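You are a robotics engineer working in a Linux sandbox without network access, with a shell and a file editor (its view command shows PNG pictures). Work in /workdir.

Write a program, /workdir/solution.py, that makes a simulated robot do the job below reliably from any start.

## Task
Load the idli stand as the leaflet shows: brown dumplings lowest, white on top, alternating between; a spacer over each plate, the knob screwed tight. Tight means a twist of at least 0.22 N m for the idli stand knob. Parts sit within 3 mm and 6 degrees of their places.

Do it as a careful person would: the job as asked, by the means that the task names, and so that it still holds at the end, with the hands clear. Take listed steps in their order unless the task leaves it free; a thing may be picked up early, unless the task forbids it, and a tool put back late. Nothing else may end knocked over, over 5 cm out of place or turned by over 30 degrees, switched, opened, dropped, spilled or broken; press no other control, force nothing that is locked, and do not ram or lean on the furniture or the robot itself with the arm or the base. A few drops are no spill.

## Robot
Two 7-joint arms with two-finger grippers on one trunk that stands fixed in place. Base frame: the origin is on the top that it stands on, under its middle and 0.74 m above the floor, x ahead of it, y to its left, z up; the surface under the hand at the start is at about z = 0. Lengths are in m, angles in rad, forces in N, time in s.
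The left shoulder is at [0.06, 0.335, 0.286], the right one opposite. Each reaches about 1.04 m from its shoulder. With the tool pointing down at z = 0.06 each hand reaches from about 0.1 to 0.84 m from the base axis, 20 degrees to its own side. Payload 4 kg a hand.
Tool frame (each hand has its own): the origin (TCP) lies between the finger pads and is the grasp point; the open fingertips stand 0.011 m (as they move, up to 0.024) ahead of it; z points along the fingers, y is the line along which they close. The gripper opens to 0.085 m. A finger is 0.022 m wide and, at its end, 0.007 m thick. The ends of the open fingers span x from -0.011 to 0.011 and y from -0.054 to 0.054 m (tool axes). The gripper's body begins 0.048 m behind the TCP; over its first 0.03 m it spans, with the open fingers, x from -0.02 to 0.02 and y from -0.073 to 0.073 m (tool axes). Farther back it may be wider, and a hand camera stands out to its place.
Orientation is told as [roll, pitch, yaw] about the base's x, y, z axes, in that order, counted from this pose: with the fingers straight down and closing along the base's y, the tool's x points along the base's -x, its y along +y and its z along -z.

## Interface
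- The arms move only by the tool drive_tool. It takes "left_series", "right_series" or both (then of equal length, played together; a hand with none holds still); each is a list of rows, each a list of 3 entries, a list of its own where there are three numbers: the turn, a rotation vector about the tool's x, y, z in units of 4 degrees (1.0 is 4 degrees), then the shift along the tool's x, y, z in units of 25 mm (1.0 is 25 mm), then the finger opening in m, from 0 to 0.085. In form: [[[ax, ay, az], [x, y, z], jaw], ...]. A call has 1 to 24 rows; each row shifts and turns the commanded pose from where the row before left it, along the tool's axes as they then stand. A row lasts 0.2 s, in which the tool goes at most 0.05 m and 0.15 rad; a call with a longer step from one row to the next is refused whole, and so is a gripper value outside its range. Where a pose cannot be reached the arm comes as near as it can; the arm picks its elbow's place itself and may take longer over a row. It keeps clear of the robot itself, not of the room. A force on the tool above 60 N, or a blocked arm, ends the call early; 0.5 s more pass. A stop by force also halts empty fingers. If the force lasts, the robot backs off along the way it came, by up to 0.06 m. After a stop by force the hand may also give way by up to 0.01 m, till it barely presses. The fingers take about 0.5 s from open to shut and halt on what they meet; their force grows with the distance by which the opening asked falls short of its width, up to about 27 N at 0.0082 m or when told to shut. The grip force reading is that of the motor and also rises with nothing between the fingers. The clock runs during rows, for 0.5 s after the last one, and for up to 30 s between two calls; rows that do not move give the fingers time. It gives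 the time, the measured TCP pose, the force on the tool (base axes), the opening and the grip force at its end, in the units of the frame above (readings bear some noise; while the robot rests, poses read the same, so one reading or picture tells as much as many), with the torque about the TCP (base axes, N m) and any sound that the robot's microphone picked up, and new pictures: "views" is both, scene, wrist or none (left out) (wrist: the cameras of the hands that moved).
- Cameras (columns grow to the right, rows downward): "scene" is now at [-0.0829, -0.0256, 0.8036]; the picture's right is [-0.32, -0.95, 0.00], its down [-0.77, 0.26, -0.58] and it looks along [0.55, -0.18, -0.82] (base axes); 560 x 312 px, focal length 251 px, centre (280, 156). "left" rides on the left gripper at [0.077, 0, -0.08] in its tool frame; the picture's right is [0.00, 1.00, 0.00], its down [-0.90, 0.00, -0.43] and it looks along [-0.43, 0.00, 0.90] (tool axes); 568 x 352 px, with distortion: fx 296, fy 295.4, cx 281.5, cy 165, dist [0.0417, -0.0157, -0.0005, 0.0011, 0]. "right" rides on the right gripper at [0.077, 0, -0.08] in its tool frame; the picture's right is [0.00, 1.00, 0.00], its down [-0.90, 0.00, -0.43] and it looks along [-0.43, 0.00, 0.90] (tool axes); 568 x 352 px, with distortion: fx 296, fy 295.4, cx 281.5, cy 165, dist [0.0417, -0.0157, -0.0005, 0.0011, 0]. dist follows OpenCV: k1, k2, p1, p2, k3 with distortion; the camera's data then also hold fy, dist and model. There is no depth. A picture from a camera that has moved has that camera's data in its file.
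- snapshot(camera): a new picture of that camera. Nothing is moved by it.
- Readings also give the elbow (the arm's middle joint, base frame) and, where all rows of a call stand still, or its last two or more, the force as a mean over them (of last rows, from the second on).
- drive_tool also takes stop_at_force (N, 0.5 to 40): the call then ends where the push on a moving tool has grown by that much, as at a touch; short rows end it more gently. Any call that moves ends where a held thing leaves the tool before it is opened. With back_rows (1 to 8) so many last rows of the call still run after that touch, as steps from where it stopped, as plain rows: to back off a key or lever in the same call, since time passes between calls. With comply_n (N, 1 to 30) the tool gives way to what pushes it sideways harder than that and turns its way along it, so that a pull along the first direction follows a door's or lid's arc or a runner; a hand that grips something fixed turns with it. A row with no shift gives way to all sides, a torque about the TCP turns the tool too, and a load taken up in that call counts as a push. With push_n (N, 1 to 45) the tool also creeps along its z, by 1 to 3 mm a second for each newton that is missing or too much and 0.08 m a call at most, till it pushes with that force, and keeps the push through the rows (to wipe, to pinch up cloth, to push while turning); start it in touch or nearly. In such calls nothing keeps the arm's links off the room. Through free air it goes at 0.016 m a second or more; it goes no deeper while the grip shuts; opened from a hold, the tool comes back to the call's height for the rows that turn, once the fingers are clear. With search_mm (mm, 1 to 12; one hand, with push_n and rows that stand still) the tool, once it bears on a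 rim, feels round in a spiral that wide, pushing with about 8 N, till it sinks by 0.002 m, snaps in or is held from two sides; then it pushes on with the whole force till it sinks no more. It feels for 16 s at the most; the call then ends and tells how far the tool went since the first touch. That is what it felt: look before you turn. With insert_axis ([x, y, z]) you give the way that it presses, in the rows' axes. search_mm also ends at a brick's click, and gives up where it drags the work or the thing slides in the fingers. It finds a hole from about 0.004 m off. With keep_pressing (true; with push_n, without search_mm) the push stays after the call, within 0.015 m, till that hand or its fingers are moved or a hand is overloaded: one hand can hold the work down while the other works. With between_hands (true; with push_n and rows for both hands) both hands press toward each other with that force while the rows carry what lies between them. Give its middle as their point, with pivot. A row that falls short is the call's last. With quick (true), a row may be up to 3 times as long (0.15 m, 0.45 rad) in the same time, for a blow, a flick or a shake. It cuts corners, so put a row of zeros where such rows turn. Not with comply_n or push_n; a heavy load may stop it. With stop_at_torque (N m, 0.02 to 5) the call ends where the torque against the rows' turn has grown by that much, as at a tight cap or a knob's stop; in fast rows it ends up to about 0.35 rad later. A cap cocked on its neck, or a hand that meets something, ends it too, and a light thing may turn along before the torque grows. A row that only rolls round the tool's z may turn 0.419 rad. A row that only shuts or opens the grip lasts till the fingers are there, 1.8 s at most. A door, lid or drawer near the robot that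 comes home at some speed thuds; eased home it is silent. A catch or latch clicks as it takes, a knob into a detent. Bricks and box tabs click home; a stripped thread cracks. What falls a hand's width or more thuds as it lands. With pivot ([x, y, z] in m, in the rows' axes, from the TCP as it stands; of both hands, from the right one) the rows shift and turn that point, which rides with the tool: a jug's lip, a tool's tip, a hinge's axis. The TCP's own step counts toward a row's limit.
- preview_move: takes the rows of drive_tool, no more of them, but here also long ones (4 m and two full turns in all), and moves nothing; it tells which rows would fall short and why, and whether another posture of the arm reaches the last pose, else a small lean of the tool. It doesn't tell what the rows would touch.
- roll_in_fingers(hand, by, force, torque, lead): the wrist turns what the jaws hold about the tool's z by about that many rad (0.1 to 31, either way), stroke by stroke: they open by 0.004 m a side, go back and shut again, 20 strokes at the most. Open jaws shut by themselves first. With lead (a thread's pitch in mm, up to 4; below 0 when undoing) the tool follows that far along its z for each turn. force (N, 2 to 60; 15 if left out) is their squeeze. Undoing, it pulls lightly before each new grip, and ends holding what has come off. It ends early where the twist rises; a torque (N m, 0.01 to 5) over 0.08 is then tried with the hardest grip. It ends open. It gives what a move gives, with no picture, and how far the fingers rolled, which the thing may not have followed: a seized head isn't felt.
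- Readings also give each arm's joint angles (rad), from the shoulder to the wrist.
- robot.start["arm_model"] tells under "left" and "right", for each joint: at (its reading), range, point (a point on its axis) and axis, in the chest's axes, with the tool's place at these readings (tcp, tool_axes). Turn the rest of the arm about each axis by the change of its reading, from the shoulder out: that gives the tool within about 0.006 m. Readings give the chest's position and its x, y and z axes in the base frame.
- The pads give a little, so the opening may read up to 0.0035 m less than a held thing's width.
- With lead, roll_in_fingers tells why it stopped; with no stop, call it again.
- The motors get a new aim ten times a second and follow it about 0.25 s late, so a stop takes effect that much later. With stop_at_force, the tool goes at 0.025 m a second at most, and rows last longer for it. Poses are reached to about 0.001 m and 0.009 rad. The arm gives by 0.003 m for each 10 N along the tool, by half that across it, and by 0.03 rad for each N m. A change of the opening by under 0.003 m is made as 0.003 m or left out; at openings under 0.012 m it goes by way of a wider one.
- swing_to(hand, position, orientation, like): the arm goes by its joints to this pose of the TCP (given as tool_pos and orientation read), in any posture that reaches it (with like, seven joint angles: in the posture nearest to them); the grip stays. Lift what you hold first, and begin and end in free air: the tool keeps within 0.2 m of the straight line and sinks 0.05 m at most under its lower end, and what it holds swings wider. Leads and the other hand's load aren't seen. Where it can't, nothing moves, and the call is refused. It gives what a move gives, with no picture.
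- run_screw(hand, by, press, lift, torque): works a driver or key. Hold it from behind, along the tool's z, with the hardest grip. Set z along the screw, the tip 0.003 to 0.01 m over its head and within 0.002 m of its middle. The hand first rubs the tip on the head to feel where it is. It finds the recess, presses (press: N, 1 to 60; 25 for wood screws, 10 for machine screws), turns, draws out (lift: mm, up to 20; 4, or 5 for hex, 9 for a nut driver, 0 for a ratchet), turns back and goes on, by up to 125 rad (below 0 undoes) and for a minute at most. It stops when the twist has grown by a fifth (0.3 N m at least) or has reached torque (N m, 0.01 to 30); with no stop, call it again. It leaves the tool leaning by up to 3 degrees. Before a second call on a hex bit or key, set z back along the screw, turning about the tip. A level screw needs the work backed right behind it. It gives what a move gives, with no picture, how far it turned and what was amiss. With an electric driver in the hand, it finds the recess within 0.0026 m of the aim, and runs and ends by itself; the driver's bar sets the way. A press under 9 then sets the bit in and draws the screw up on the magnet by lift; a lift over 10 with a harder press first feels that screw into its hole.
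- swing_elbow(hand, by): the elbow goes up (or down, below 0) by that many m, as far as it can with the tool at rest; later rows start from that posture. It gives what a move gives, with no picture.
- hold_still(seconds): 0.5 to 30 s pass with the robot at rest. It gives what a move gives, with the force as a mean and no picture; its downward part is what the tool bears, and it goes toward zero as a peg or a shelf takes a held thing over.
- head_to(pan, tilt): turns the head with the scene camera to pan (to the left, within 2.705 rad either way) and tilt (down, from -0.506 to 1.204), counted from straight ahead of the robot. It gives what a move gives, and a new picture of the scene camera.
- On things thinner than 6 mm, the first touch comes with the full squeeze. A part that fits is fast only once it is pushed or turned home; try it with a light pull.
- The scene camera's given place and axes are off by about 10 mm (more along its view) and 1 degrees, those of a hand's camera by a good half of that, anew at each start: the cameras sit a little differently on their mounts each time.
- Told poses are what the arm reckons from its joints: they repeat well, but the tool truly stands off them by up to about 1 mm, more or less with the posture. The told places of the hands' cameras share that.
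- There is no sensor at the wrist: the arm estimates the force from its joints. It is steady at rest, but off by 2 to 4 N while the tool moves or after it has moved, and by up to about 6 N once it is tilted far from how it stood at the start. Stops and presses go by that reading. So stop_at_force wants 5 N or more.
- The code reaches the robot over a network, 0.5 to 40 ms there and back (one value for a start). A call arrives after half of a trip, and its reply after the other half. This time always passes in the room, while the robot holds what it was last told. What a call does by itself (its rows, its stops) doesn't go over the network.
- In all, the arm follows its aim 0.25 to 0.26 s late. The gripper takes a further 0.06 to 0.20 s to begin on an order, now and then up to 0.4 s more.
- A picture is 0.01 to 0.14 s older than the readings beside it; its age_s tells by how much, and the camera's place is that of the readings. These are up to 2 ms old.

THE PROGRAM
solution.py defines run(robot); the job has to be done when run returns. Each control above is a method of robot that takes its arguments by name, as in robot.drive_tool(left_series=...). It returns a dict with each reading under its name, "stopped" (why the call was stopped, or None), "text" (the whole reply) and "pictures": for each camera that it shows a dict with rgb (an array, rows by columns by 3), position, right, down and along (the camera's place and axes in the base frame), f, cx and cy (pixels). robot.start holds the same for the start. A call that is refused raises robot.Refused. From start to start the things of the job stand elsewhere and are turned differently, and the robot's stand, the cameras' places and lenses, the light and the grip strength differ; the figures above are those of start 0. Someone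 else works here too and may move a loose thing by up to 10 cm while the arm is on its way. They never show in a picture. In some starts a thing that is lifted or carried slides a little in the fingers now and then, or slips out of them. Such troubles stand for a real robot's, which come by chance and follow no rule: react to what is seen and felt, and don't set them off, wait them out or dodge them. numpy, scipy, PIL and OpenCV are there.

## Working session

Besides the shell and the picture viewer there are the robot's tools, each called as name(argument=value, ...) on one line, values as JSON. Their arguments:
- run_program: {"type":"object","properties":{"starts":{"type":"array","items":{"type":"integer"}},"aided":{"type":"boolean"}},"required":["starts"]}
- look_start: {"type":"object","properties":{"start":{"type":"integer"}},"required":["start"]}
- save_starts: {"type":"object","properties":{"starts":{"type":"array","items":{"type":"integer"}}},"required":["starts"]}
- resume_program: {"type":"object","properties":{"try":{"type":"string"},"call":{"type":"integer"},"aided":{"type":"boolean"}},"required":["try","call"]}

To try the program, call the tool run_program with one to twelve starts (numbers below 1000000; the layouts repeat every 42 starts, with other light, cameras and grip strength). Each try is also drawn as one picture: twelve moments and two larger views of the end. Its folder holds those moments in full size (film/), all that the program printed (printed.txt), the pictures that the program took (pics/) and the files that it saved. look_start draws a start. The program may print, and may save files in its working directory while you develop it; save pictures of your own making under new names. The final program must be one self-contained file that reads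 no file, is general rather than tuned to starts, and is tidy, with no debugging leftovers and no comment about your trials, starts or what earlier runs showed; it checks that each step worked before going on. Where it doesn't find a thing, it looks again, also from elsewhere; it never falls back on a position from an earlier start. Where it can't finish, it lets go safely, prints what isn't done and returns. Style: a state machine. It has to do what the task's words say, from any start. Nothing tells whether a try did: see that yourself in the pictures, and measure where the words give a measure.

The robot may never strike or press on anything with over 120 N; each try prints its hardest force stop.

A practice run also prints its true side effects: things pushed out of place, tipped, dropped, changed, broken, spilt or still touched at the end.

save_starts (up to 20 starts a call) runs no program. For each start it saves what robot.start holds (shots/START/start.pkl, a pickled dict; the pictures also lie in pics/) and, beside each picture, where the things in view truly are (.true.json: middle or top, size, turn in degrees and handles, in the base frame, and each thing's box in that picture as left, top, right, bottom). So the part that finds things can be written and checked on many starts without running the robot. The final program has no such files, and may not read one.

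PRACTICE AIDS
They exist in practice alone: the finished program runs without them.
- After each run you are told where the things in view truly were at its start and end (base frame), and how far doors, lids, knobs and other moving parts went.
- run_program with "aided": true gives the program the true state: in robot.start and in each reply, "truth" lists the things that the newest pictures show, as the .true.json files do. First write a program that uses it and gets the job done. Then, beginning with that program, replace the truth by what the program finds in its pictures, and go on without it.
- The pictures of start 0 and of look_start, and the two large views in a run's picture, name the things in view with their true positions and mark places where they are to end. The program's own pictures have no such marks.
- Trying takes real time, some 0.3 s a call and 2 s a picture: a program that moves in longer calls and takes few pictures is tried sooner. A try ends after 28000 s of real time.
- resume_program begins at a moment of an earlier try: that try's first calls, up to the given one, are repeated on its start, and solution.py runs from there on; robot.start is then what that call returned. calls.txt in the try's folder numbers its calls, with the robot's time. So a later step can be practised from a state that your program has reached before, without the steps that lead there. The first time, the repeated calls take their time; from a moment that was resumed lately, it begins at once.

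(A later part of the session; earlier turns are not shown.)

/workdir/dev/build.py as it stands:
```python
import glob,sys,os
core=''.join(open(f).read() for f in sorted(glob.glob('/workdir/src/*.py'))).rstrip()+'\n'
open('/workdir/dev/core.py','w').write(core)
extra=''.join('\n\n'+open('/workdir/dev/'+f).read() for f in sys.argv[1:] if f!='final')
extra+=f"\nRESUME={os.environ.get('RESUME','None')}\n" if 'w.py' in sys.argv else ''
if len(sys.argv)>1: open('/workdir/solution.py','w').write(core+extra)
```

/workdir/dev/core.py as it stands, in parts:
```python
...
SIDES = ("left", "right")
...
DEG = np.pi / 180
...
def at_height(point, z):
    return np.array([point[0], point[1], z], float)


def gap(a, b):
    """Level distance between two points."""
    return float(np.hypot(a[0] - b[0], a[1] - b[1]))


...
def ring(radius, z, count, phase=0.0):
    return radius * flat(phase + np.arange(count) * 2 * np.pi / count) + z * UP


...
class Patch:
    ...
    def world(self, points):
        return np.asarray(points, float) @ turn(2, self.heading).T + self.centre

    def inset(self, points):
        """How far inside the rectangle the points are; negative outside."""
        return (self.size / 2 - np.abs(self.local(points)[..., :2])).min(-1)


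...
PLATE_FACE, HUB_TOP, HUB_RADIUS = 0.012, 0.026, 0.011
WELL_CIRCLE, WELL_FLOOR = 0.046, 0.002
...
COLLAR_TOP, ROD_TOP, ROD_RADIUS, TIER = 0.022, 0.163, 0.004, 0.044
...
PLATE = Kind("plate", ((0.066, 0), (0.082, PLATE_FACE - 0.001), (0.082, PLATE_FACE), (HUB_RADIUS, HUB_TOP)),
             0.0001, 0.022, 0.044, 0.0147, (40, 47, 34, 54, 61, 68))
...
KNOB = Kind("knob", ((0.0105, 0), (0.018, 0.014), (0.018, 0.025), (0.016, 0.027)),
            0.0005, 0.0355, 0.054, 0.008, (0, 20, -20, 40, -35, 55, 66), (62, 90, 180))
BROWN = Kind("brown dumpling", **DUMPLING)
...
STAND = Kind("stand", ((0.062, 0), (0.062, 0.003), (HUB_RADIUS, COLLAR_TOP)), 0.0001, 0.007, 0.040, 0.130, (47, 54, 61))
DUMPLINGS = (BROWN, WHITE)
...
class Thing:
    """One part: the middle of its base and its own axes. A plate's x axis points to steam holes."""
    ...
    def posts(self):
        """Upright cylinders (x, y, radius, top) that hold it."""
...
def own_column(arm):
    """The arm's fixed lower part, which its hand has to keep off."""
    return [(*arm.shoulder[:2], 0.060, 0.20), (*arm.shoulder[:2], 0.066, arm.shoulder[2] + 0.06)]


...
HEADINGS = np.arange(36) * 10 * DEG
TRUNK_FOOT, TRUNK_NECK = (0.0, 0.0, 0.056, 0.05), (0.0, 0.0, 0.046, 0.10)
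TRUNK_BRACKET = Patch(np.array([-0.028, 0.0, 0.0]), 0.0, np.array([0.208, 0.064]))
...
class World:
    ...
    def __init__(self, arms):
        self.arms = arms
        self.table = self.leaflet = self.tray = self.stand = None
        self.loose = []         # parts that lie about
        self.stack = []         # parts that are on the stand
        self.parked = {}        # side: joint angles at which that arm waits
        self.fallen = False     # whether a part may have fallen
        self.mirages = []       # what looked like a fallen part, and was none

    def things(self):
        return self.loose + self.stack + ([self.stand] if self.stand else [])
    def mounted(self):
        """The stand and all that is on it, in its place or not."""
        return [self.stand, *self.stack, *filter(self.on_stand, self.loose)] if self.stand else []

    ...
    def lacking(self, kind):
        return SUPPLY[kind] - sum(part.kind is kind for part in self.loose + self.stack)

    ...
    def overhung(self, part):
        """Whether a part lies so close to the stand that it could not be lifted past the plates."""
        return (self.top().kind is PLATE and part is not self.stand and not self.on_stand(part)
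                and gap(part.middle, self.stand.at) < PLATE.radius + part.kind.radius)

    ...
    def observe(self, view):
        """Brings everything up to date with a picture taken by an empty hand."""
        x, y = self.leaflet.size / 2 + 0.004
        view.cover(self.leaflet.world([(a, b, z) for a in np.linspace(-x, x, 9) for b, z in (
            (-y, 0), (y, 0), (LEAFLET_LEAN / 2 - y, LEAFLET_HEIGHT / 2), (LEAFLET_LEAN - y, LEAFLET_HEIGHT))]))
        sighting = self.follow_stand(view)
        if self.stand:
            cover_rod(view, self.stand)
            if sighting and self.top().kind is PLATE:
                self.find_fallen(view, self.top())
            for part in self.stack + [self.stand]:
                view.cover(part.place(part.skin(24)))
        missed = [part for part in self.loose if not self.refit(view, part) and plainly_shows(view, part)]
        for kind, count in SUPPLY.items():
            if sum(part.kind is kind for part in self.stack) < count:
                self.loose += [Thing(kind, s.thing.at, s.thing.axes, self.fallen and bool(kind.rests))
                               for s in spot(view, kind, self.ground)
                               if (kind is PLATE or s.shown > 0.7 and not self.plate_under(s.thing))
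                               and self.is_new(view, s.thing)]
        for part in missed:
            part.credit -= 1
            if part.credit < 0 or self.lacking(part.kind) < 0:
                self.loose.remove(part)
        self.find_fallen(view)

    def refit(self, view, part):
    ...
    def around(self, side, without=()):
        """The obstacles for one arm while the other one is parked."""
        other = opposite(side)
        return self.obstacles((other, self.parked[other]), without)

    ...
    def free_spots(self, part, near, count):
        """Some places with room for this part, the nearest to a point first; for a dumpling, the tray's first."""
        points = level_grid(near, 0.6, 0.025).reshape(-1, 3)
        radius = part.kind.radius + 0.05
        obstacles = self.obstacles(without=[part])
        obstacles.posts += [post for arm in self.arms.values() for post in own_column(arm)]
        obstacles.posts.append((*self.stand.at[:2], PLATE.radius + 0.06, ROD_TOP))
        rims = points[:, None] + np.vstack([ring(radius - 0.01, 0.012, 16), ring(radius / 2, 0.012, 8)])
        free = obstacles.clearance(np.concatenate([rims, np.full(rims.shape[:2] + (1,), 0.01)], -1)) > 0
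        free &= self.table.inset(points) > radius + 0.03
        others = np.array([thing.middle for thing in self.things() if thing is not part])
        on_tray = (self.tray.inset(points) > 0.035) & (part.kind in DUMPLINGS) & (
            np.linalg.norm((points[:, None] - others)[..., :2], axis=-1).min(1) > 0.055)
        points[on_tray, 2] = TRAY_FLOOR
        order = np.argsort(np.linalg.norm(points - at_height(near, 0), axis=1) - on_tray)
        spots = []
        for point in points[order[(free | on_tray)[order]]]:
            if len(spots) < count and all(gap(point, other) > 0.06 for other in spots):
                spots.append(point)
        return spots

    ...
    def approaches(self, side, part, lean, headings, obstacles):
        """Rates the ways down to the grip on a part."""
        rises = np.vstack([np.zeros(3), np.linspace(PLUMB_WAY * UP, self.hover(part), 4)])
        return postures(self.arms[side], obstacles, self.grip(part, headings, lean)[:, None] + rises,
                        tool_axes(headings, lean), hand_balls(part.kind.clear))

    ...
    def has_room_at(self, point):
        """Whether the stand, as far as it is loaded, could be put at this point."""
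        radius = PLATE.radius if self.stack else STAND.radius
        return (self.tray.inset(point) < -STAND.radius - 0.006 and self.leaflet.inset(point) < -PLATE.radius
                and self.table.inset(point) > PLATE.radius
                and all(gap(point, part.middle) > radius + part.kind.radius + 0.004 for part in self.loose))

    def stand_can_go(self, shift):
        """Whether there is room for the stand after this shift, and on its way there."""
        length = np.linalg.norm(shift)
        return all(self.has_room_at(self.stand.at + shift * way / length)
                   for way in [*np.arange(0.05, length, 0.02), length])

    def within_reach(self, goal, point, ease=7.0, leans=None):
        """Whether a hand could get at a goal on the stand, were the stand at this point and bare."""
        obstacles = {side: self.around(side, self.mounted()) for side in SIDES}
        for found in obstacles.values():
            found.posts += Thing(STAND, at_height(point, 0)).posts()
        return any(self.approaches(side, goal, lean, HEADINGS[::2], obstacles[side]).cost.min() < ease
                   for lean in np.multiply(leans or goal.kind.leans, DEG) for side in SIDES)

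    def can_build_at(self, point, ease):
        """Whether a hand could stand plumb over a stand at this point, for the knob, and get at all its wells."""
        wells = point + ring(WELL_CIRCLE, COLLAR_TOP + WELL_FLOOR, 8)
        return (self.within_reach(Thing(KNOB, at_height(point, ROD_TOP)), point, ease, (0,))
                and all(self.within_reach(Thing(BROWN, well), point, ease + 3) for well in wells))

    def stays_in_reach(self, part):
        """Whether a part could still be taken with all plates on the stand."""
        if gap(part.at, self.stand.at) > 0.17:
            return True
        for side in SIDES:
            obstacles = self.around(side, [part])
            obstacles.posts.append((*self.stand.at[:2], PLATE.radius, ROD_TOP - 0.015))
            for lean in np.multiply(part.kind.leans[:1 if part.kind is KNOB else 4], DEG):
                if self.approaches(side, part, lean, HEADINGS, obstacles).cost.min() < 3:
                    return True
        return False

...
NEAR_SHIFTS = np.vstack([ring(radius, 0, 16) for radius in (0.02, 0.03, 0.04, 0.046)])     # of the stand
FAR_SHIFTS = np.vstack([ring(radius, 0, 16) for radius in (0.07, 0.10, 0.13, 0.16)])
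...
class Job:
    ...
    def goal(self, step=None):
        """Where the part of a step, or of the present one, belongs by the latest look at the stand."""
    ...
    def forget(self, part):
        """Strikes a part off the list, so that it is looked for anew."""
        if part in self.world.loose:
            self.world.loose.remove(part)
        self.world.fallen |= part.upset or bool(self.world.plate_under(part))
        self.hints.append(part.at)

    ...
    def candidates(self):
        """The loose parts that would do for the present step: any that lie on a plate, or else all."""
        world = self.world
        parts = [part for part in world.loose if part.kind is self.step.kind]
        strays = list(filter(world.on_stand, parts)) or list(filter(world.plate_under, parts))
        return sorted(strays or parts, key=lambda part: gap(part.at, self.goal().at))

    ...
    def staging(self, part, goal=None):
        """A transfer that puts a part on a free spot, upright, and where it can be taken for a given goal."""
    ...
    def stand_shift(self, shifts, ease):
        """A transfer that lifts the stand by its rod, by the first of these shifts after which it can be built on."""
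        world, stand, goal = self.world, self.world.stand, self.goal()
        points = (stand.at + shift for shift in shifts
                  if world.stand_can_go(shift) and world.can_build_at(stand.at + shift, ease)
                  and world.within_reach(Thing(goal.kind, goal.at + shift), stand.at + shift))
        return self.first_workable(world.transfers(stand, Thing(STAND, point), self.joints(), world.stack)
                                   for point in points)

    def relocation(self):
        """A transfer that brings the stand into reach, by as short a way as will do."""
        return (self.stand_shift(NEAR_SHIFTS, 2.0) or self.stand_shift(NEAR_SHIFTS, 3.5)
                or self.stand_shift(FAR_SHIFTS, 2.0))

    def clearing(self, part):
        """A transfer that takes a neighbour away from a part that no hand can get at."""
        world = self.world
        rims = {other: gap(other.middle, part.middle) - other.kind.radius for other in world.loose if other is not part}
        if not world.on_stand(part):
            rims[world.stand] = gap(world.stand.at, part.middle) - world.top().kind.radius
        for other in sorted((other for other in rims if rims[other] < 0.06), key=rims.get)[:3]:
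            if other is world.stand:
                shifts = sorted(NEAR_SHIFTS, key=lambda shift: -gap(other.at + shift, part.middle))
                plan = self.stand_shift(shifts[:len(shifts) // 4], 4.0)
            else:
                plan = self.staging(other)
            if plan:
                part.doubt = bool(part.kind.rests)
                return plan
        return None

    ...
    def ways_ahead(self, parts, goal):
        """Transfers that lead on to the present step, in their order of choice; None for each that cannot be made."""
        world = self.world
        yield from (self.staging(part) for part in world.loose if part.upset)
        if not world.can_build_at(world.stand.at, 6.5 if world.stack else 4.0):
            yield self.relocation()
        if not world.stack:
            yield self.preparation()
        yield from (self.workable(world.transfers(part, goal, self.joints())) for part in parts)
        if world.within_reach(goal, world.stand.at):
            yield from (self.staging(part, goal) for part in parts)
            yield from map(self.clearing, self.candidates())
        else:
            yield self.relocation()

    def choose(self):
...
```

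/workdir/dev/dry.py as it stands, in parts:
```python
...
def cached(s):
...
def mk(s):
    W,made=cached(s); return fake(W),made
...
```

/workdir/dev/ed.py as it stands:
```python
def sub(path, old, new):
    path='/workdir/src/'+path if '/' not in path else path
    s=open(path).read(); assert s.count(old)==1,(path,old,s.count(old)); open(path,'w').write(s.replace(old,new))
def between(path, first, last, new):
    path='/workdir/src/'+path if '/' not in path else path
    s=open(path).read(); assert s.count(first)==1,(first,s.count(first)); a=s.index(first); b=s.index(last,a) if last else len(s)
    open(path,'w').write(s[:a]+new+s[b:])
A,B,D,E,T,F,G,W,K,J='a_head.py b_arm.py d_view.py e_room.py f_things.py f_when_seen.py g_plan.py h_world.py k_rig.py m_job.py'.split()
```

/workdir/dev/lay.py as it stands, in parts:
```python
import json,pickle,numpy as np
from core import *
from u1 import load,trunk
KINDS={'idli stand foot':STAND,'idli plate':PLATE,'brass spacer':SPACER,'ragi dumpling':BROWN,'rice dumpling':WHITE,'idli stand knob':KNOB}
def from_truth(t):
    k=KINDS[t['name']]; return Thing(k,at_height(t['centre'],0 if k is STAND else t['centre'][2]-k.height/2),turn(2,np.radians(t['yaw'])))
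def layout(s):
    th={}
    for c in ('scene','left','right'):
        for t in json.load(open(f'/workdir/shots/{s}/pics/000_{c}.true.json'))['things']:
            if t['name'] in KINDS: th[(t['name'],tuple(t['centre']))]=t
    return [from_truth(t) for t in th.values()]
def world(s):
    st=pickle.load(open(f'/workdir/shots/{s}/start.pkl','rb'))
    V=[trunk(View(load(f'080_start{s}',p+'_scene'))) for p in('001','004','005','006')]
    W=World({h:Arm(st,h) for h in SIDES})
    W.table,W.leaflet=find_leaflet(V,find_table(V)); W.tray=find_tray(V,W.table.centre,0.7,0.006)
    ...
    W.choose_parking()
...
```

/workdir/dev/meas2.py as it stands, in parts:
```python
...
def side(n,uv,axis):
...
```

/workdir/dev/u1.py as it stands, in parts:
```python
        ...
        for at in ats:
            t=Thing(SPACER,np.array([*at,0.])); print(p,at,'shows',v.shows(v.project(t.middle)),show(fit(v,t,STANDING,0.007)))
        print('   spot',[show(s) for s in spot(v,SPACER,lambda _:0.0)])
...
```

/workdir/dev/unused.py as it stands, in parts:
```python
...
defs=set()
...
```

```bash
cd /workdir/dev; cat dry1.txt | tail -4; cat > u5.py <<'E'
from dry import *
def wellcost(W,point,n=16):
    obstacles={s:W.around(s,W.mounted()) for s in SIDES}
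    for o in obstacles.values(): o.posts+=Thing(STAND,at_height(point,0)).posts()+[(*point[:2],0.011,0.066)]
    out=[]
    for well in point+ring(WELL_CIRCLE,COLLAR_TOP+WELL_FLOOR,n):
        best=99
        for rank,lean in enumerate(np.multiply(BROWN.leans,DEG)):
            if 0.25*rank>best: break
            for s in SIDES: best=min(best,0.25*rank+W.approaches(s,Thing(BROWN,well),lean,HEADINGS[::2],obstacles[s]).cost.min())
        out.append(best)
    return np.array(out)
def one(s):
    W,_=cached(s); c=wellcost(W,W.stand.at,8); print(s,W.stand.at[:2],c.round(1),W.can_build_at(W.stand.at,4.0),flush=True)
if __name__=='__main__':
    from multiprocessing import Pool
    W,_=cached(37)
    for p in [(0.082,0.166),(0.08,0.167),(0.11,0.18),(0.12,0.19),(0.128,0.206),(0.15,0.2),(0.18,0.18)]:
        p=np.array([*p,0.]); print(p,W.has_room_at(p),wellcost(W,p).round(1))
    print([(t.kind.name,t.at[:2]) for t in W.loose if t.kind not in DUMPLINGS],W.tray.centre,W.tray.size,W.tray.heading)
    with Pool(2) as P: P.map(one,range(42),1)
E
time ./py u5.py
```

```text
36 OK  37s worst 4.2 sw 71 rrlllllllllllllllrll [ 0.3   -0.021] stage#18:knob ['knob']
39 OK  30s worst 5.4 sw 66 rrrrrrrrrrrrrrrrrrr [ 0.31  -0.224] ['spacer', 'knob']
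40 OK  31s worst 4.4 sw 73 rrrrrrrrrrllrrrrlllr [0.311 0.151] stage#18:knob ['knob']
41 OK  33s worst 4.2 sw 64 rrrrrrrrrrrrllllrrl [0.353 0.191] ['knob']
[0.082 0.166 0.   ] True [ 0.6  1.   1.6  4.1 99.   6.9  4.3  3.1  2.1  2.1  2.4  1.3  1.3  1.1  0.7  0.5]
[0.08  0.167 0.   ] True [ 0.6  1.   1.7  4.1 99.   6.8  4.3  3.   2.2  2.   2.5  1.3  1.3  1.1  0.7  0.5]
[0.11 0.18 0.  ] True [ 0.6  0.8  1.1  3.1  5.8 99.   7.   3.7  2.7  1.2  1.1  1.   1.2  1.1  0.7  0.5]
[0.12 0.19 0.  ] True [ 0.6  1.   1.1  2.5  5.5 99.  99.   4.3  2.8  1.8  0.8  1.   1.2  1.   0.7  0.5]
[0.128 0.206 0.   ] True [ 1.   1.   1.2  2.5  5.3 99.  99.  99.   3.   2.3  1.7  1.   1.1  1.   0.7  0.5]
[0.15 0.2  0.  ] True [ 0.6  0.7  0.9  2.   4.3 99.  99.  99.   2.7  2.   0.8  1.   1.1  1.   0.7  0.5]
[0.18 0.18 0.  ] True [ 0.6  0.7  0.9  1.1  1.9  5.2 99.   3.7  1.9  0.6  0.7  1.   1.1  1.   0.7  0.5]
[('plate', array([0.258, 0.428])), ('spacer', array([0.4  , 0.571])), ('plate', array([0.471, 0.438])), ('spacer', array([0.315, 0.232])), ('plate', array([0.558, 0.669])), ('spacer', array([0.329, 0.296])), ('knob', array([0.082, 0.531]))] [ 0.379 -0.008  0.   ] [0.292 0.224] 1.4660765716752369
1 [0.226 0.198] [0.6 0.9 1.5 2.3 1.6 0.7 1.1 0.7] True
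0 [ 0.545 -0.067] [0.6 0.7 1.1 0.7 0.6 0.7 1.1 0.7] True
2 [0.357 0.129] [0.6 0.8 1.3 0.7 0.6 0.7 1.1 0.7] True
3 [0.271 0.196] [0.6 0.9 1.5 1.3 0.7 0.7 1.1 0.7] True
4 [0.51  0.181] [0.6 0.7 1.1 0.7 0.6 0.7 1.1 0.7] True
5 [ 0.345 -0.219] [0.6 0.7 1.1 0.7 0.6 0.9 1.5 1.1] True
6 [0.311 0.17 ] [0.6 0.9 1.3 0.8 0.6 0.7 1.1 0.7] True
7 [0.357 0.189] [0.6 1.  1.3 0.9 0.6 0.7 1.1 0.7] True
8 [0.308 0.186] [0.6 1.  1.3 0.8 0.6 0.7 1.1 0.7] True
9 [0.332 0.128] [0.6 0.9 1.2 0.7 0.6 0.7 1.1 0.7] True
10 [0.695 0.035] [99.   2.9  1.1  0.7  0.6  0.8  1.1  3.2] False
11 [ 0.309 -0.259] [0.6 0.7 1.1 0.7 0.7 1.4 1.7 1.1] True
12 [ 0.315 -0.267] [0.7 0.7 1.1 0.7 0.7 1.6 1.6 1.1] True
13 [0.328 0.146] [0.6 0.9 1.3 0.7 0.6 0.7 1.1 0.7] True
14 [0.353 0.234] [0.6 1.1 1.3 0.9 0.6 0.7 1.1 0.7] True
15 [0.351 0.132] [0.6 0.9 1.3 0.7 0.6 0.7 1.1 0.7] True
16 [ 0.537 -0.035] [0.6 0.7 1.1 0.7 0.6 0.7 1.1 0.7] True
17 [ 0.357 -0.162] [0.6 0.7 1.1 0.7 0.6 0.7 1.3 0.9] True
18 [0.333 0.131] [0.6 0.9 1.3 0.7 0.6 0.7 1.1 0.7] True
19 [0.267 0.178] [0.6 0.9 1.5 1.2 0.6 0.7 1.1 0.7] True
20 [0.326 0.129] [0.6 0.9 1.2 0.7 0.6 0.7 1.1 0.7] True
22 [0.441 0.159] [0.6 0.7 1.1 0.9 0.6 0.7 1.1 0.7] True
21 [0.427 0.143] [0.6 0.7 1.1 0.8 0.6 0.7 1.1 0.7] True
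24 [0.4   0.243] [0.6 0.7 1.1 1.  0.6 0.7 1.1 0.7] True
23 [ 0.548 -0.04 ] [0.6 0.7 1.1 0.7 0.6 0.7 1.1 0.7] True
26 [ 0.538 -0.128] [0.6 0.7 1.1 0.7 0.6 0.7 1.3 0.7] True
25 [0.358 0.119] [0.6 0.8 1.2 0.7 0.6 0.7 1.1 0.7] True
27 [ 0.413 -0.044] [0.6 0.7 1.1 0.7 0.6 0.7 1.1 0.7] True
28 [0.335 0.148] [0.6 0.9 1.3 0.7 0.6 0.7 1.1 0.7] True
29 [ 0.539 -0.101] [0.6 0.7 1.1 0.7 0.6 0.7 1.1 0.7] True
30 [0.341 0.122] [0.6 0.8 1.2 0.7 0.6 0.7 1.1 0.7] True
31 [ 0.345 -0.233] [0.6 0.7 1.1 0.7 0.6 0.9 1.4 1.1] True
32 [ 0.317 -0.233] [0.6 0.7 1.1 0.7 0.6 1.3 1.7 1.1] True
34 [ 0.393 -0.061] [0.6 0.7 1.1 0.7 0.6 0.7 1.1 0.7] True
33 [ 0.345 -0.226] [0.6 0.7 1.1 0.7 0.6 1.1 1.9 1.1] True
36 [ 0.3   -0.021] [0.6 0.7 1.1 0.7 0.6 0.7 1.1 0.8] True
35 [ 0.223 -0.221] [0.6 0.7 1.1 0.7 2.6 5.6 2.  0.9] True
37 [0.082 0.206] [ 1.1  2.6 99.  99.   2.5  2.1  1.2  1.1] False
38 [ 0.281 -0.256] [0.6 0.7 1.1 0.7 1.4 1.4 2.  1.3] True
39 [ 0.31  -0.224] [0.6 0.7 1.1 0.7 0.6 1.2 1.6 1.1] True
40 [0.311 0.151] [0.6 0.9 1.3 0.7 0.6 0.7 1.1 0.7] True
41 [0.353 0.191] [0.6 1.  1.4 0.9 0.6 0.7 1.1 0.7] True
real	0m42.950s
user	1m9.836s
sys	0m1.457s
```

```bash
cd /workdir/dev; cat > e12.py <<'E'
from ed import *
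between(W, "    def within_reach(self", "    def stays_in_reach(self", '''    def within_reach(self, goals, point, ease=7.0, leans=None):
        """Whether the hands could get at each of these goals on the stand, were the stand at this point."""
        obstacles = {side: self.around(side, self.mounted()) for side in SIDES}
        for found in obstacles.values():
            found.posts += Thing(STAND, at_height(point, 0)).posts()
            found.posts += [(*point[:2], HUB_RADIUS, goals[0].at[2] + TIER)] * (goals[0].kind in DUMPLINGS)
        return all(any(self.approaches(side, goal, lean, HEADINGS[::2], obstacles[side]).cost.min() < ease
                       for lean in np.multiply(leans or goal.kind.leans, DEG) for side in SIDES) for goal in goals)

    def can_screw_at(self, point, ease):
        """Whether a hand could stand plumb over a stand at this point, for the knob."""
        return self.within_reach([Thing(KNOB, at_height(point, ROD_TOP))], point, ease, (0,))

    def can_build_at(self, point, ease):
        """Whether the hands could screw on the knob there, and get at the wells however the plates are turned."""
        wells = [Thing(BROWN, point + well) for well in ring(WELL_CIRCLE, COLLAR_TOP + WELL_FLOOR, 16)]
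        return self.can_screw_at(point, ease) and self.within_reach(wells, point, ease + 3)

    def can_take(self, part):
        """Whether a hand could get at an upright part where it stands."""
        return not part.upset and not self.overhung(part) and any(
            self.approaches(side, part, lean, HEADINGS, self.around(side, [part])).cost.min() < 5
            for lean in np.multiply(part.kind.leans, DEG) for side in SIDES)

''')
sub(J, "world.within_reach(Thing(goal.kind, goal.at + shift), stand.at + shift))", "world.within_reach([Thing(goal.kind, goal.at + shift)], stand.at + shift))")
sub(J, "        if not world.can_build_at(world.stand.at, 6.5 if world.stack else 4.0):\n",
       "        if not (world.can_screw_at(world.stand.at, 6.5) if world.stack else world.can_build_at(world.stand.at, 4.0)):\n")
sub(J, '''        if world.within_reach(goal, world.stand.at):
            yield from (self.staging(part, goal) for part in parts)
            yield from map(self.clearing, self.candidates())
        else:
            yield self.relocation()
''', '''        in_reach = world.within_reach([goal], world.stand.at)
        if in_reach:
            yield from (self.staging(part, goal) for part in parts)
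            yield from (self.clearing(part) for part in self.candidates() if not world.can_take(part))
        if not in_reach or self.tries > 1 and not world.can_build_at(world.stand.at, 2.0):
            yield self.relocation()
''')
E
./py e12.py; ./py build.py; time ./py dry.py 37 v
```

```text
0 stand right 47 0.3 [0.082 0.206 0.   ] [0.1   0.164 0.   ] 8.7
0 plate right 47 0.7 [0.258 0.428 0.   ] [0.1   0.164 0.022] 1.4
1 spacer right 40 1.8 [0.315 0.232 0.   ] [0.1   0.164 0.048] 1.0
2 brown dumpling left 50 7.8 [0.328 0.099 0.005] [0.067 0.196 0.024] 10.9
3 brown dumpling right 10 4.0 [ 0.3   -0.103  0.005] [0.067 0.131 0.024] 1.0
4 brown dumpling right 10 2.8 [0.386 0.022 0.005] [0.132 0.131 0.024] 1.3
5 brown dumpling right 10 3.3 [ 0.376 -0.045  0.005] [0.132 0.196 0.024] 1.1
6 plate right 40 0.6 [0.471 0.438 0.   ] [0.1   0.164 0.066] 0.7
7 spacer right 40 1.8 [0.329 0.296 0.   ] [0.1   0.164 0.092] 1.1
8 brown dumpling right 10 3.8 [0.462 0.08  0.005] [0.054 0.164 0.068] 1.3
9 white dumpling right 10 2.7 [0.318 0.032 0.005] [0.1   0.118 0.068] 1.2
10 brown dumpling right 10 2.9 [ 0.444 -0.054  0.005] [0.146 0.164 0.068] 1.2
11 white dumpling right -20 4.2 [0.395 0.09  0.005] [0.1   0.21  0.068] 1.1
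12 plate left 40 1.4 [0.558 0.669 0.   ] [0.1   0.164 0.11 ] 0.6
13 spacer left 40 2.8 [0.4   0.571 0.   ] [0.1   0.164 0.136] 0.7
14 white dumpling right 10 3.0 [ 0.307 -0.035  0.004] [0.067 0.131 0.112] 1.2
15 white dumpling right 10 3.0 [ 0.368 -0.11   0.004] [0.132 0.131 0.112] 1.2
16 white dumpling right 20 3.2 [0.45  0.019 0.004] [0.132 0.196 0.112] 1.3
17 white dumpling right 30 3.9 [ 0.434 -0.122  0.005] [0.067 0.196 0.112] 0.9
18 knob right 55 2.4 [0.082 0.531 0.   ] [0.316 0.447 0.   ] 1.3
18 knob left 0 5.1 [0.316 0.447 0.   ] [0.1   0.164 0.154] 0.2
37 OK  45s worst 7.8 sw 69 rrlrrrrrrrrrllrrrrrl [0.1   0.164] stand stage#18:knob ['knob']
real	0m45.894s
user	0m45.709s
sys	0m0.136s
```

View /workdir/runs/080_start37/film.png

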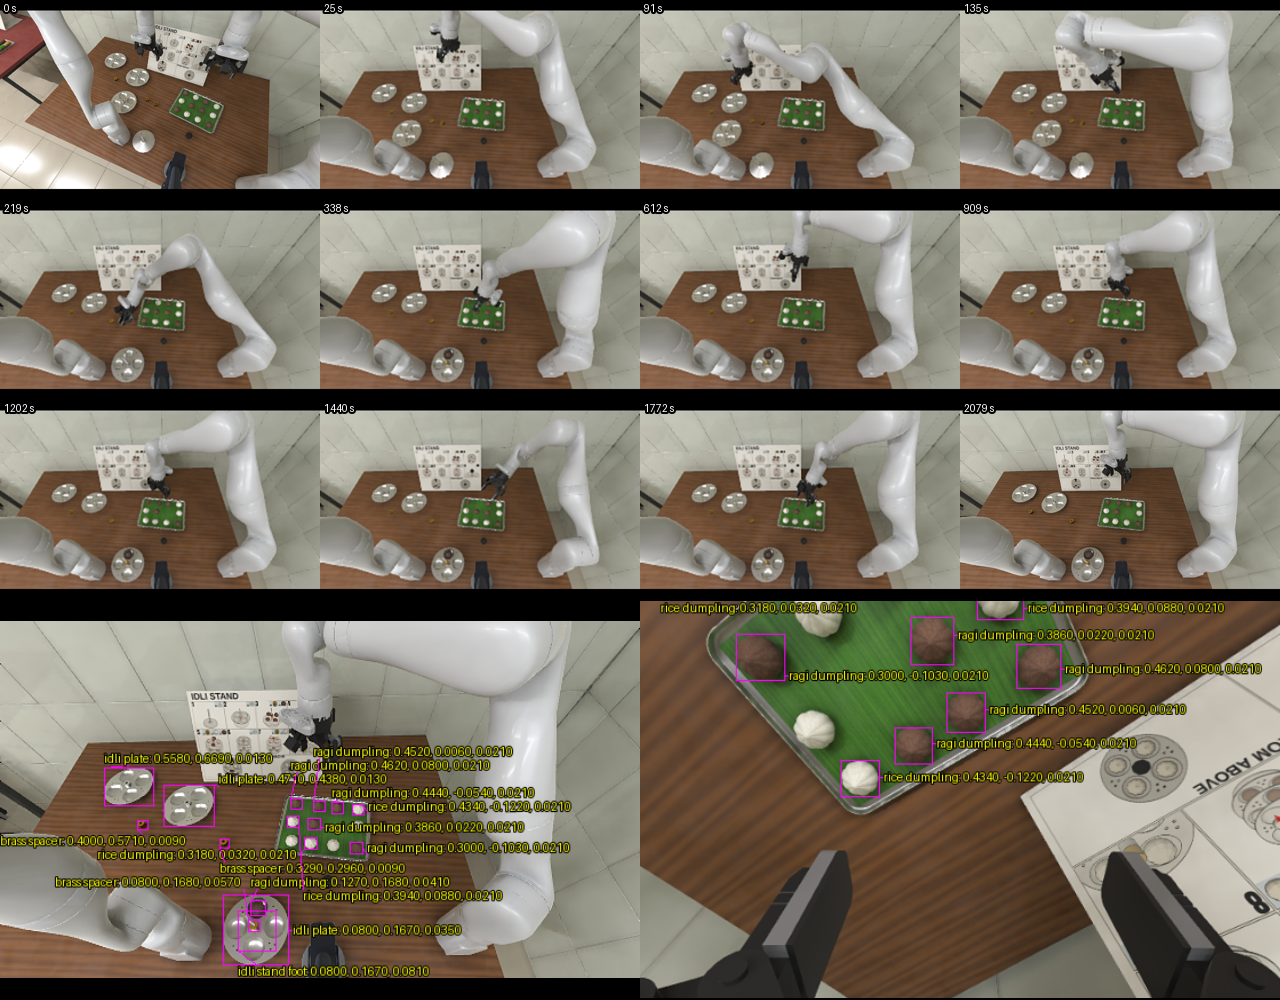

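```bash
cd /workdir/dev; cat > e13.py <<'E'
from ed import *
sub(W, "        return self.can_screw_at(point, ease) and self.within_reach(wells, point, ease + 3)\n",
       "        return self.can_screw_at(point, ease) and self.within_reach(wells, point, ease + 3, BROWN.leans[:-2])\n")
between(J, "        return (self.stand_shift(NEAR_SHIFTS, 2.0)", "    def clearing(", '''        plans = (self.stand_shift(shifts, ease) for shifts in (NEAR_SHIFTS, FAR_SHIFTS) for ease in (2.0, 3.5))
        return next(filter(None, plans), None)

''')
E
./py e13.py; ./py build.py; (time ./py dry.py 37 v) 2>&1 | head -40 & (./py dry.py 35 v | tail -22; ./py dry.py 10 v | head -2); wait
```

```text
0 stand right 47 0.7 [ 0.223 -0.221  0.   ] [ 0.243 -0.221  0.   ] 1.0
0 plate right 47 1.1 [0.337 0.001 0.   ] [ 0.243 -0.221  0.022] 1.5
1 spacer right 40 2.5 [ 0.243 -0.12   0.   ] [ 0.243 -0.221  0.048] 1.6
2 brown dumpling right -30 3.9 [ 0.343 -0.354  0.005] [ 0.277 -0.252  0.024] 1.0
3 brown dumpling left 10 3.2 [ 0.207 -0.353  0.005] [ 0.274 -0.187  0.024] 0.9
4 brown dumpling left 20 3.7 [ 0.275 -0.421  0.005] [ 0.209 -0.19   0.024] 0.9
5 brown dumpling left 40 6.7 [ 0.275 -0.489  0.005] [ 0.212 -0.255  0.024] 1.3
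6 plate left 40 0.5 [0.145 0.01  0.   ] [ 0.243 -0.221  0.066] 0.6
7 spacer left 40 2.0 [ 0.434 -0.229  0.   ] [ 0.243 -0.221  0.092] 1.1
8 brown dumpling right -20 3.6 [ 0.343 -0.49   0.005] [ 0.289 -0.219  0.068] 1.0
9 white dumpling left 10 2.9 [ 0.275 -0.353  0.005] [ 0.241 -0.175  0.068] 0.9
10 brown dumpling left 40 6.0 [ 0.272 -0.555  0.004] [ 0.197 -0.223  0.068] 0.7
11 white dumpling left 20 4.6 [ 0.207 -0.421  0.005] [ 0.245 -0.267  0.068] 0.7
12 plate left 40 1.0 [0.254 0.263 0.   ] [ 0.243 -0.221  0.11 ] 0.7
13 spacer right 47 3.8 [ 0.026 -0.426  0.   ] [ 0.243 -0.221  0.136] 0.5
14 white dumpling right -20 3.5 [ 0.343 -0.422  0.005] [ 0.274 -0.187  0.112] 1.0
15 white dumpling right -30 4.8 [ 0.203 -0.487  0.004] [ 0.209 -0.19   0.112] 0.8
16 white dumpling right -30 4.7 [ 0.203 -0.555  0.004] [ 0.212 -0.255  0.112] 0.6
17 white dumpling right -20 4.3 [ 0.342 -0.558  0.005] [ 0.277 -0.252  0.112] 0.8
18 knob left 0 2.5 [-0.052 -0.146  0.   ] [ 0.243 -0.221  0.154] 0.8
35 OK  22s worst 6.7 sw 71 rrrlllllrllllrrrrrl [ 0.243 -0.221] stand ['knob']
0 stand right 47 0.4 [0.082 0.206 0.   ] [0.132 0.086 0.   ] 14.9
0 plate right 47 0.8 [0.258 0.428 0.   ] [0.132 0.086 0.022] 1.1
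1 spacer right 40 1.8 [0.315 0.232 0.   ] [0.132 0.086 0.048] 1.3
2 brown dumpling right 0 2.9 [0.328 0.099 0.005] [0.099 0.118 0.024] 1.4
3 brown dumpling right 0 4.0 [ 0.3   -0.103  0.005] [0.099 0.053 0.024] 1.4
4 brown dumpling right 0 2.7 [0.386 0.022 0.005] [0.164 0.053 0.024] 1.6
5 brown dumpling right 0 2.7 [ 0.376 -0.045  0.005] [0.164 0.118 0.024] 1.3
6 plate right 40 0.7 [0.471 0.438 0.   ] [0.132 0.086 0.066] 0.6
7 spacer right 40 1.8 [0.329 0.296 0.   ] [0.132 0.086 0.092] 1.3
8 brown dumpling right 10 3.0 [0.462 0.08  0.005] [0.086 0.086 0.068] 1.3
9 white dumpling right 0 2.6 [0.318 0.032 0.005] [0.132 0.04  0.068] 1.5
10 brown dumpling right 0 2.7 [ 0.444 -0.054  0.005] [0.178 0.086 0.068] 1.7
11 white dumpling right 10 2.8 [ 0.307 -0.035  0.004] [0.132 0.132 0.068] 1.3
12 plate left 40 1.0 [0.558 0.669 0.   ] [0.132 0.086 0.11 ] 0.7
13 spacer left 40 2.6 [0.4   0.571 0.   ] [0.132 0.086 0.136] 2.9
14 white dumpling left 10 3.1 [0.395 0.09  0.005] [0.099 0.053 0.112] 1.8
15 white dumpling left 20 3.4 [ 0.368 -0.11   0.004] [0.164 0.053 0.112] 1.6
16 white dumpling right 0 2.8 [0.45  0.019 0.004] [0.164 0.118 0.112] 2.1
17 white dumpling right 10 3.6 [ 0.434 -0.122  0.005] [0.099 0.118 0.112] 1.3
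18 knob right 55 2.5 [0.082 0.531 0.   ] [0.257 0.258 0.   ] 1.3
18 knob right 0 0.8 [0.257 0.258 0.   ] [0.132 0.086 0.154] 0.2
37 OK  48s worst 4.0 sw 59 rrrrrrrrrrrrllllrrrr [0.132 0.086] stand stage#18:knob ['knob']

real	0m48.481s
user	0m47.646s
sys	0m0.127s
0 stand right 47 0.3 [0.695 0.035 0.   ] [0.657 0.127 0.   ] 10.0
0 plate right 47 0.5 [0.432 0.165 0.   ] [0.657 0.127 0.022] 1.1
```

```bash
cd /workdir/dev; grep -n "def inset" -A6 ../src/*.py; cat > e14.py <<'E'
from ed import *
sub(W, "BROWN.leans[:-2])\n", "BROWN.leans[:-1])\n")
sub(W, '''        """Whether the hands could screw on the knob there, and get at the wells however the plates are turned."""
''', '''        """Whether plates would fit on a stand there, and the hands get at the knob and at wells on any side."""
        posts = [TRUNK_FOOT] + [own_column(arm)[0] for arm in self.arms.values()]
        if min(-TRUNK_BRACKET.inset(point), *(gap(point, post) - post[2] for post in posts)) < PLATE.radius + 0.012:
            return False
''')
E
./py e14.py; ./py build.py; cat > u6.py <<'E'
from dry import *
def one(s):
    job,_=mk(s); W=job.world; t=time.time(); ok=W.can_build_at(W.stand.at,4.0); p=None if ok else job.relocation()
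    if not ok: print(s,W.stand.at[:2],p and (p.goal.at[:2],round(gap(p.goal.at,W.stand.at),3),p.side),round(time.time()-t,1),flush=True)
if __name__=='__main__':
    from multiprocessing import Pool
    with Pool(2) as P: P.map(one,range(42),1)
E
time ./py u6.py
```

```text
../src/e_room.py:22:    def inset(self, points):
../src/e_room.py-23-        """How far inside the rectangle the points are; negative outside."""
../src/e_room.py-24-        return (self.size / 2 - np.abs(self.local(points)[..., :2])).min(-1)
../src/e_room.py-25-
../src/e_room.py-26-
../src/e_room.py-27-def level_grid(centre, half, step, z=0.0):
../src/e_room.py-28-    ticks = np.arange(-half, half + step / 2, step)
10 [0.695 0.035] (array([0.657, 0.127]), 0.1, 'right') 6.4
35 [ 0.223 -0.221] (array([ 0.243, -0.221]), 0.02, 'right') 1.0
37 [0.082 0.206] (array([0.174, 0.114]), 0.13, 'right') 8.5
real	0m22.677s
user	0m36.955s
sys	0m1.430s
```

```bash
cd /workdir/dev; cat > u7.py <<'E'
from u5 import *
job,_=mk(10); W=job.world
for sh in NEAR_SHIFTS:
    p=W.stand.at+sh
    if W.stand_can_go(sh) and W.can_screw_at(p,3.5): print(p[:2],W.can_screw_at(p,2.0),wellcost(W,p).round(1))
print(W.leaflet.centre,W.leaflet.heading,W.leaflet.size,W.table.centre,W.table.size,W.table.heading)
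print([(t.kind.name,t.at[:2]) for t in W.loose if t.kind not in DUMPLINGS],W.tray.centre,W.tray.size,W.tray.heading)
E
./py u7.py; grep -h "stand" ../runs/0*_start{10,52,94,136}/printed.txt | grep -i "plan\|AIM\|PICK" | head
```

```text
[0.674 0.056] False [4.5 3.8 1.8 1.  1.1 1.  0.7 0.5 0.6 0.5 0.7 1.1 1.1 1.2 2.5 3.8]
[0.667 0.046] False [4.3 3.6 1.5 1.  1.1 1.  0.7 0.5 0.6 0.5 0.7 1.1 1.1 1.2 2.3 3.8]
[0.665 0.035] False [4.2 3.6 1.6 1.  1.1 1.  0.7 0.5 0.6 0.5 0.7 1.1 1.1 1.1 2.2 3.8]
[0.68  0.072] False [4.9 3.8 2.  1.1 1.1 1.  0.7 0.5 0.6 0.5 0.8 1.1 1.1 1.4 2.8 3.8]
[0.667 0.063] True [4.3 3.6 1.2 1.  1.1 1.  0.7 0.5 0.6 0.5 0.7 1.1 1.1 1.2 2.3 3.8]
[0.658 0.05 ] True [4.1 3.2 1.1 1.  1.1 1.  0.7 0.5 0.6 0.5 0.7 1.1 1.1 1.1 2.1 3.7]
[0.655 0.035] True [4.  3.4 1.1 1.  1.1 1.  0.7 0.5 0.6 0.5 0.7 1.  1.1 1.1 1.9 3.6]
[0.658 0.02 ] False [4.1 3.5 1.5 1.  1.1 1.  0.7 0.5 0.6 0.5 0.7 1.  1.1 1.1 1.9 3.6]
[0.677 0.077] True [4.7 3.8 1.7 1.  1.1 1.  0.7 0.5 0.6 0.5 0.8 1.1 1.1 1.4 2.8 3.8]
[0.662 0.068] True [4.2 3.2 1.  1.  1.1 1.  0.7 0.5 0.6 0.5 0.7 1.1 1.1 1.2 2.2 3.8]
[0.653 0.053] True [4.  2.7 0.9 1.  1.1 1.  0.7 0.5 0.6 0.5 0.7 1.1 1.1 1.1 2.  3.6]
[0.649 0.035] True [4.  2.9 0.9 1.  1.1 1.  0.7 0.5 0.6 0.5 0.7 1.  1.1 1.1 1.8 3.5]
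[0.653 0.017] False [4.  3.4 1.2 1.  1.1 1.  0.7 0.5 0.6 0.5 0.7 1.  1.1 1.1 1.7 3.5]
[ 0.5   -0.367  0.   ] 3.141592653589793 [0.42  0.215] [ 0.52 -0.04  0.  ] [1.35 0.87] 3.141592653589793
[('plate', array([0.432, 0.165])), ('spacer', array([0.288, 0.043])), ('plate', array([ 0.728, -0.16 ])), ('spacer', array([0.311, 0.131])), ('plate', array([ 1.006, -0.195])), ('spacer', array([0.573, 0.081])), ('knob', array([0.295, 0.235]))] [ 0.269 -0.109  0.   ] [0.292 0.224] 0.0
PICK: the way down to the stand has to be planned anewgrep: ../runs/0*_start52/printed.txt: No such file or directory
```

```bash
cd /workdir/dev; cat > e15.py <<'E'
from ed import *
sub(W, ", ease + 3, BROWN.leans[:-1])\n", ", ease + 2.5)\n")
sub(W, "point, ease=7.0, leans=None)", "point, ease=8.5, leans=None)")
sub(W, '''        return all(any(self.approaches(side, goal, lean, HEADINGS[::2], obstacles[side]).cost.min() < ease
                       for lean in np.multiply(leans or goal.kind.leans, DEG) for side in SIDES) for goal in goals)
''', '''        return all(any(
            self.approaches(side, goal, lean * DEG, HEADINGS[::2], obstacles[side]).cost.min() + 0.25 * rank < ease
            for rank, lean in enumerate(leans or goal.kind.leans) for side in SIDES) for goal in goals)
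''')
E
./py e15.py; ./py build.py;  time ./py u6.py
```

```text
10 [0.695 0.035] (array([0.667, 0.063]), 0.04, 'right') 1.7
35 [ 0.223 -0.221] (array([ 0.243, -0.221]), 0.02, 'right') 1.0
37 [0.082 0.206] (array([0.174, 0.114]), 0.13, 'right') 11.4
real	0m22.663s
user	0m34.085s
sys	0m1.427s
```

```bash
cd /workdir/dev; cat > e16.py <<'E'
from ed import *
sub(W, "        self.mirages = []       # what looked like a fallen part, and was none\n",
       "        self.mirages = []       # what looked like a fallen part, and was none\n        self.lost = []          # parts that were struck off the list, and may yet be where they were\n")
sub(W, '''            if part.credit < 0 or self.lacking(part.kind) < 0:
                self.loose.remove(part)
''', '''            if part.credit < 0 or self.lacking(part.kind) < 0:
                self.loose.remove(part)
                self.lost.append(part)
''')
sub(W, "        obstacles.posts.append((*self.stand.at[:2], PLATE.radius + 0.06, ROD_TOP))\n",
       "        obstacles.posts += [post for lost in self.lost if self.lacking(lost.kind) > (lost.kind is part.kind and (\n            part not in self.loose)) for post in lost.posts()]\n        obstacles.posts.append((*self.stand.at[:2], PLATE.radius + 0.06, ROD_TOP))\n" if False else
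       "        obstacles.posts += [post for lost in self.lost[-6:] if lost is not part for post in lost.posts()]\n        obstacles.posts.append((*self.stand.at[:2], PLATE.radius + 0.06, ROD_TOP))\n")
sub(J, '''        if part in self.world.loose:
            self.world.loose.remove(part)
        self.world.fallen |=''', '''        if part in self.world.loose:
            self.world.loose.remove(part)
            self.world.lost.append(part)
        self.world.fallen |=''')
E
./py e16.py; ./py build.py; sed -i 's/show(fit(v,t,STANDING,0.007))/show(fit_standing(v,t,STANDING,0.007))/' u1.py; ./py u1.py | cut -c1-260
```

```text
232_right (0.086, 0.067) shows True at [85.3 73.9  0. ] shown 1.00 sup 1.00 red 0.04 yel 0.58 dl 0.49 dw 0.13 rec True conf True
232_right (0.053, 0.209) shows True at [ 57.8 213.1   0. ] shown 1.00 sup 0.52 red 0.31 yel 0.19 dl -0.37 dw 0.12 rec False conf False
   spot ['at [85.3 73.9  0. ] shown 1.00 sup 1.00 red 0.04 yel 0.58 dl 0.49 dw 0.14 rec True conf True']
279_left (0.086, 0.067) shows True at [85.2 63.   0. ] shown 1.00 sup 1.00 red 0.28 yel 0.84 dl 0.29 dw 0.81 rec True conf True
279_left (0.053, 0.209) shows True at [ 50.7 205.    0. ] shown 1.00 sup 1.00 red 0.10 yel 0.65 dl 0.48 dw 0.32 rec True conf True
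   spot ['at [85.2 63.   0. ] shown 1.00 sup 1.00 red 0.28 yel 0.84 dl 0.29 dw 0.81 rec True conf True', 'at [ 50.7 205.    0. ] shown 1.00 sup 1.00 red 0.26 yel 0.64 dl -0.23 dw 0.52 rec True conf True']
296_left (0.086, 0.067) shows True at [85.3 63.1  0. ] shown 1.00 sup 1.00 red 0.25 yel 0.77 dl 0.40 dw 0.70 rec True conf True
296_left (0.053, 0.209) shows True at [ 50.7 205.4   0. ] shown 1.00 sup 1.00 red 0.33 yel 0.51 dl -0.42 dw 0.57 rec True conf True
   spot ['at [85.3 63.1  0. ] shown 1.00 sup 1.00 red 0.24 yel 0.76 dl 0.41 dw 0.69 rec True conf True', 'at [ 50.7 205.4   0. ] shown 1.00 sup 1.00 red 0.34 yel 0.51 dl -0.54 dw 0.59 rec True conf True']
320_right (0.086, 0.067) shows True at [84.6 73.7  0. ] shown 1.00 sup 1.00 red 0.21 yel 0.76 dl 0.37 dw 0.66 rec True conf True
320_right (0.053, 0.209) shows True at [ 55.8 214.    0. ] shown 1.00 sup 0.62 red 0.30 yel 0.40 dl -0.35 dw 0.16 rec False conf False
   spot ['at [84.5 73.7  0. ] shown 1.00 sup 1.00 red 0.21 yel 0.75 dl 0.37 dw 0.65 rec True conf True', 'at [ 51.8 220.1   0. ] shown 1.00 sup 1.00 red 0.24 yel 0.46 dl -0.34 dw 0.42 rec True conf True']
344_left (0.086, 0.067) shows True at [85.  62.8  0. ] shown 1.00 sup 0.81 red 0.28 yel 0.82 dl 0.30 dw 0.75 rec True conf True
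344_left (0.053, 0.209) shows True at [ 50.7 204.9   0. ] shown 1.00 sup 1.00 red 0.14 yel 0.70 dl 0.09 dw 0.32 rec True conf True
   spot ['at [83.9 61.9  0. ] shown 1.00 sup 0.81 red 0.28 yel 0.82 dl 0.31 dw 0.78 rec True conf True', 'at [ 50.7 204.9   0. ] shown 1.00 sup 1.00 red 0.22 yel 0.72 dl -0.11 dw 0.49 rec True conf True']
367_right (0.086, 0.067) shows True at [84.3 73.7  0. ] shown 1.00 sup 1.00 red 0.16 yel 0.80 dl 0.37 dw 0.60 rec True conf True
367_right (0.053, 0.209) shows True at [ 55.8 213.7   0. ] shown 1.00 sup 0.46 red 0.29 yel 0.39 dl -0.29 dw 0.16 rec False conf False
   spot ['at [84.3 73.7  0. ] shown 1.00 sup 1.00 red 0.17 yel 0.80 dl 0.37 dw 0.58 rec True conf True', 'at [ 51.7 220.2   0. ] shown 1.00 sup 0.96 red 0.22 yel 0.45 dl -0.36 dw 0.37 rec True conf True']
387_left (0.086, 0.067) shows True at [85.1 63.1  0. ] shown 1.00 sup 1.00 red 0.18 yel 0.81 dl 0.38 dw 0.62 rec True conf True
387_left (0.053, 0.209) shows True at [ 50.5 205.5   0. ] shown 1.00 sup 1.00 red 0.28 yel 0.51 dl -0.54 dw 0.54 rec True conf True
   spot ['at [85.1 63.1  0. ] shown 1.00 sup 1.00 red 0.18 yel 0.81 dl 0.38 dw 0.62 rec True conf True', 'at [ 50.4 205.5   0. ] shown 1.00 sup 1.00 red 0.28 yel 0.51 dl -0.45 dw 0.55 rec True conf True']
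408_right (0.086, 0.067) shows True at [84.1 74.   0. ] shown 1.00 sup 0.94 red 0.09 yel 0.61 dl 0.50 dw 0.24 rec True conf True
408_right (0.053, 0.209) shows True None
   spot ['at [ 51.6 220.9   0. ] shown 1.00 sup 1.00 red 0.34 yel 0.57 dl -0.66 dw 0.74 rec True conf True', 'at [84. 74.  0.] shown 1.00 sup 0.98 red 0.10 yel 0.59 dl 0.47 dw 0.25 rec True conf True']
170_right (0.202, -0.515) shows False None
   spot ['at [ 167.6 -414.3    0. ] shown 1.00 sup 0.92 red 0.22 yel 0.83 dl 0.26 dw 0.85 rec True conf True', 'at [ 120.2 -464.7    0. ] shown 1.00 sup 0.85 red 0.01 yel 0.48 dl 1.11 dw 0.11 rec True conf True']
184_right (0.202, -0.515) shows True None
   spot []
205_right (0.202, -0.515) shows False None
   spot ['at [ 119.9 -459.7    0. ] shown 1.00 sup 1.00 red 0.22 yel 0.80 dl 0.20 dw 0.75 rec True conf True']
207_right (0.202, -0.515) shows True None
   spot []
```

```bash
cd /workdir/dev; ./py build.py final; ./py unused.py; awk 'length>120' ../solution.py; wc -l ../solution.py; rm -rf src_081; cp -r ../src src_081; ./py dry.py 3 41
```

```text
['tighten', 'locate', 'survey', 'calibrate', 'recover', 'fill', 'inspect', 'screw', 'carry', 'run_down', '__str__', 'give_up', 'finish', 'check']
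2717 ../solution.py
41 OK  26s worst 4.2 sw 64 rrrrrrrrrrrrllllrrl [0.353 0.191] ['knob']
3 OK  29s worst 5.1 sw 67 rrrrrrrrrrrrllllrrll [0.271 0.196] stage#18:knob ['spacer', 'spacer', 'spacer', 'knob']
```

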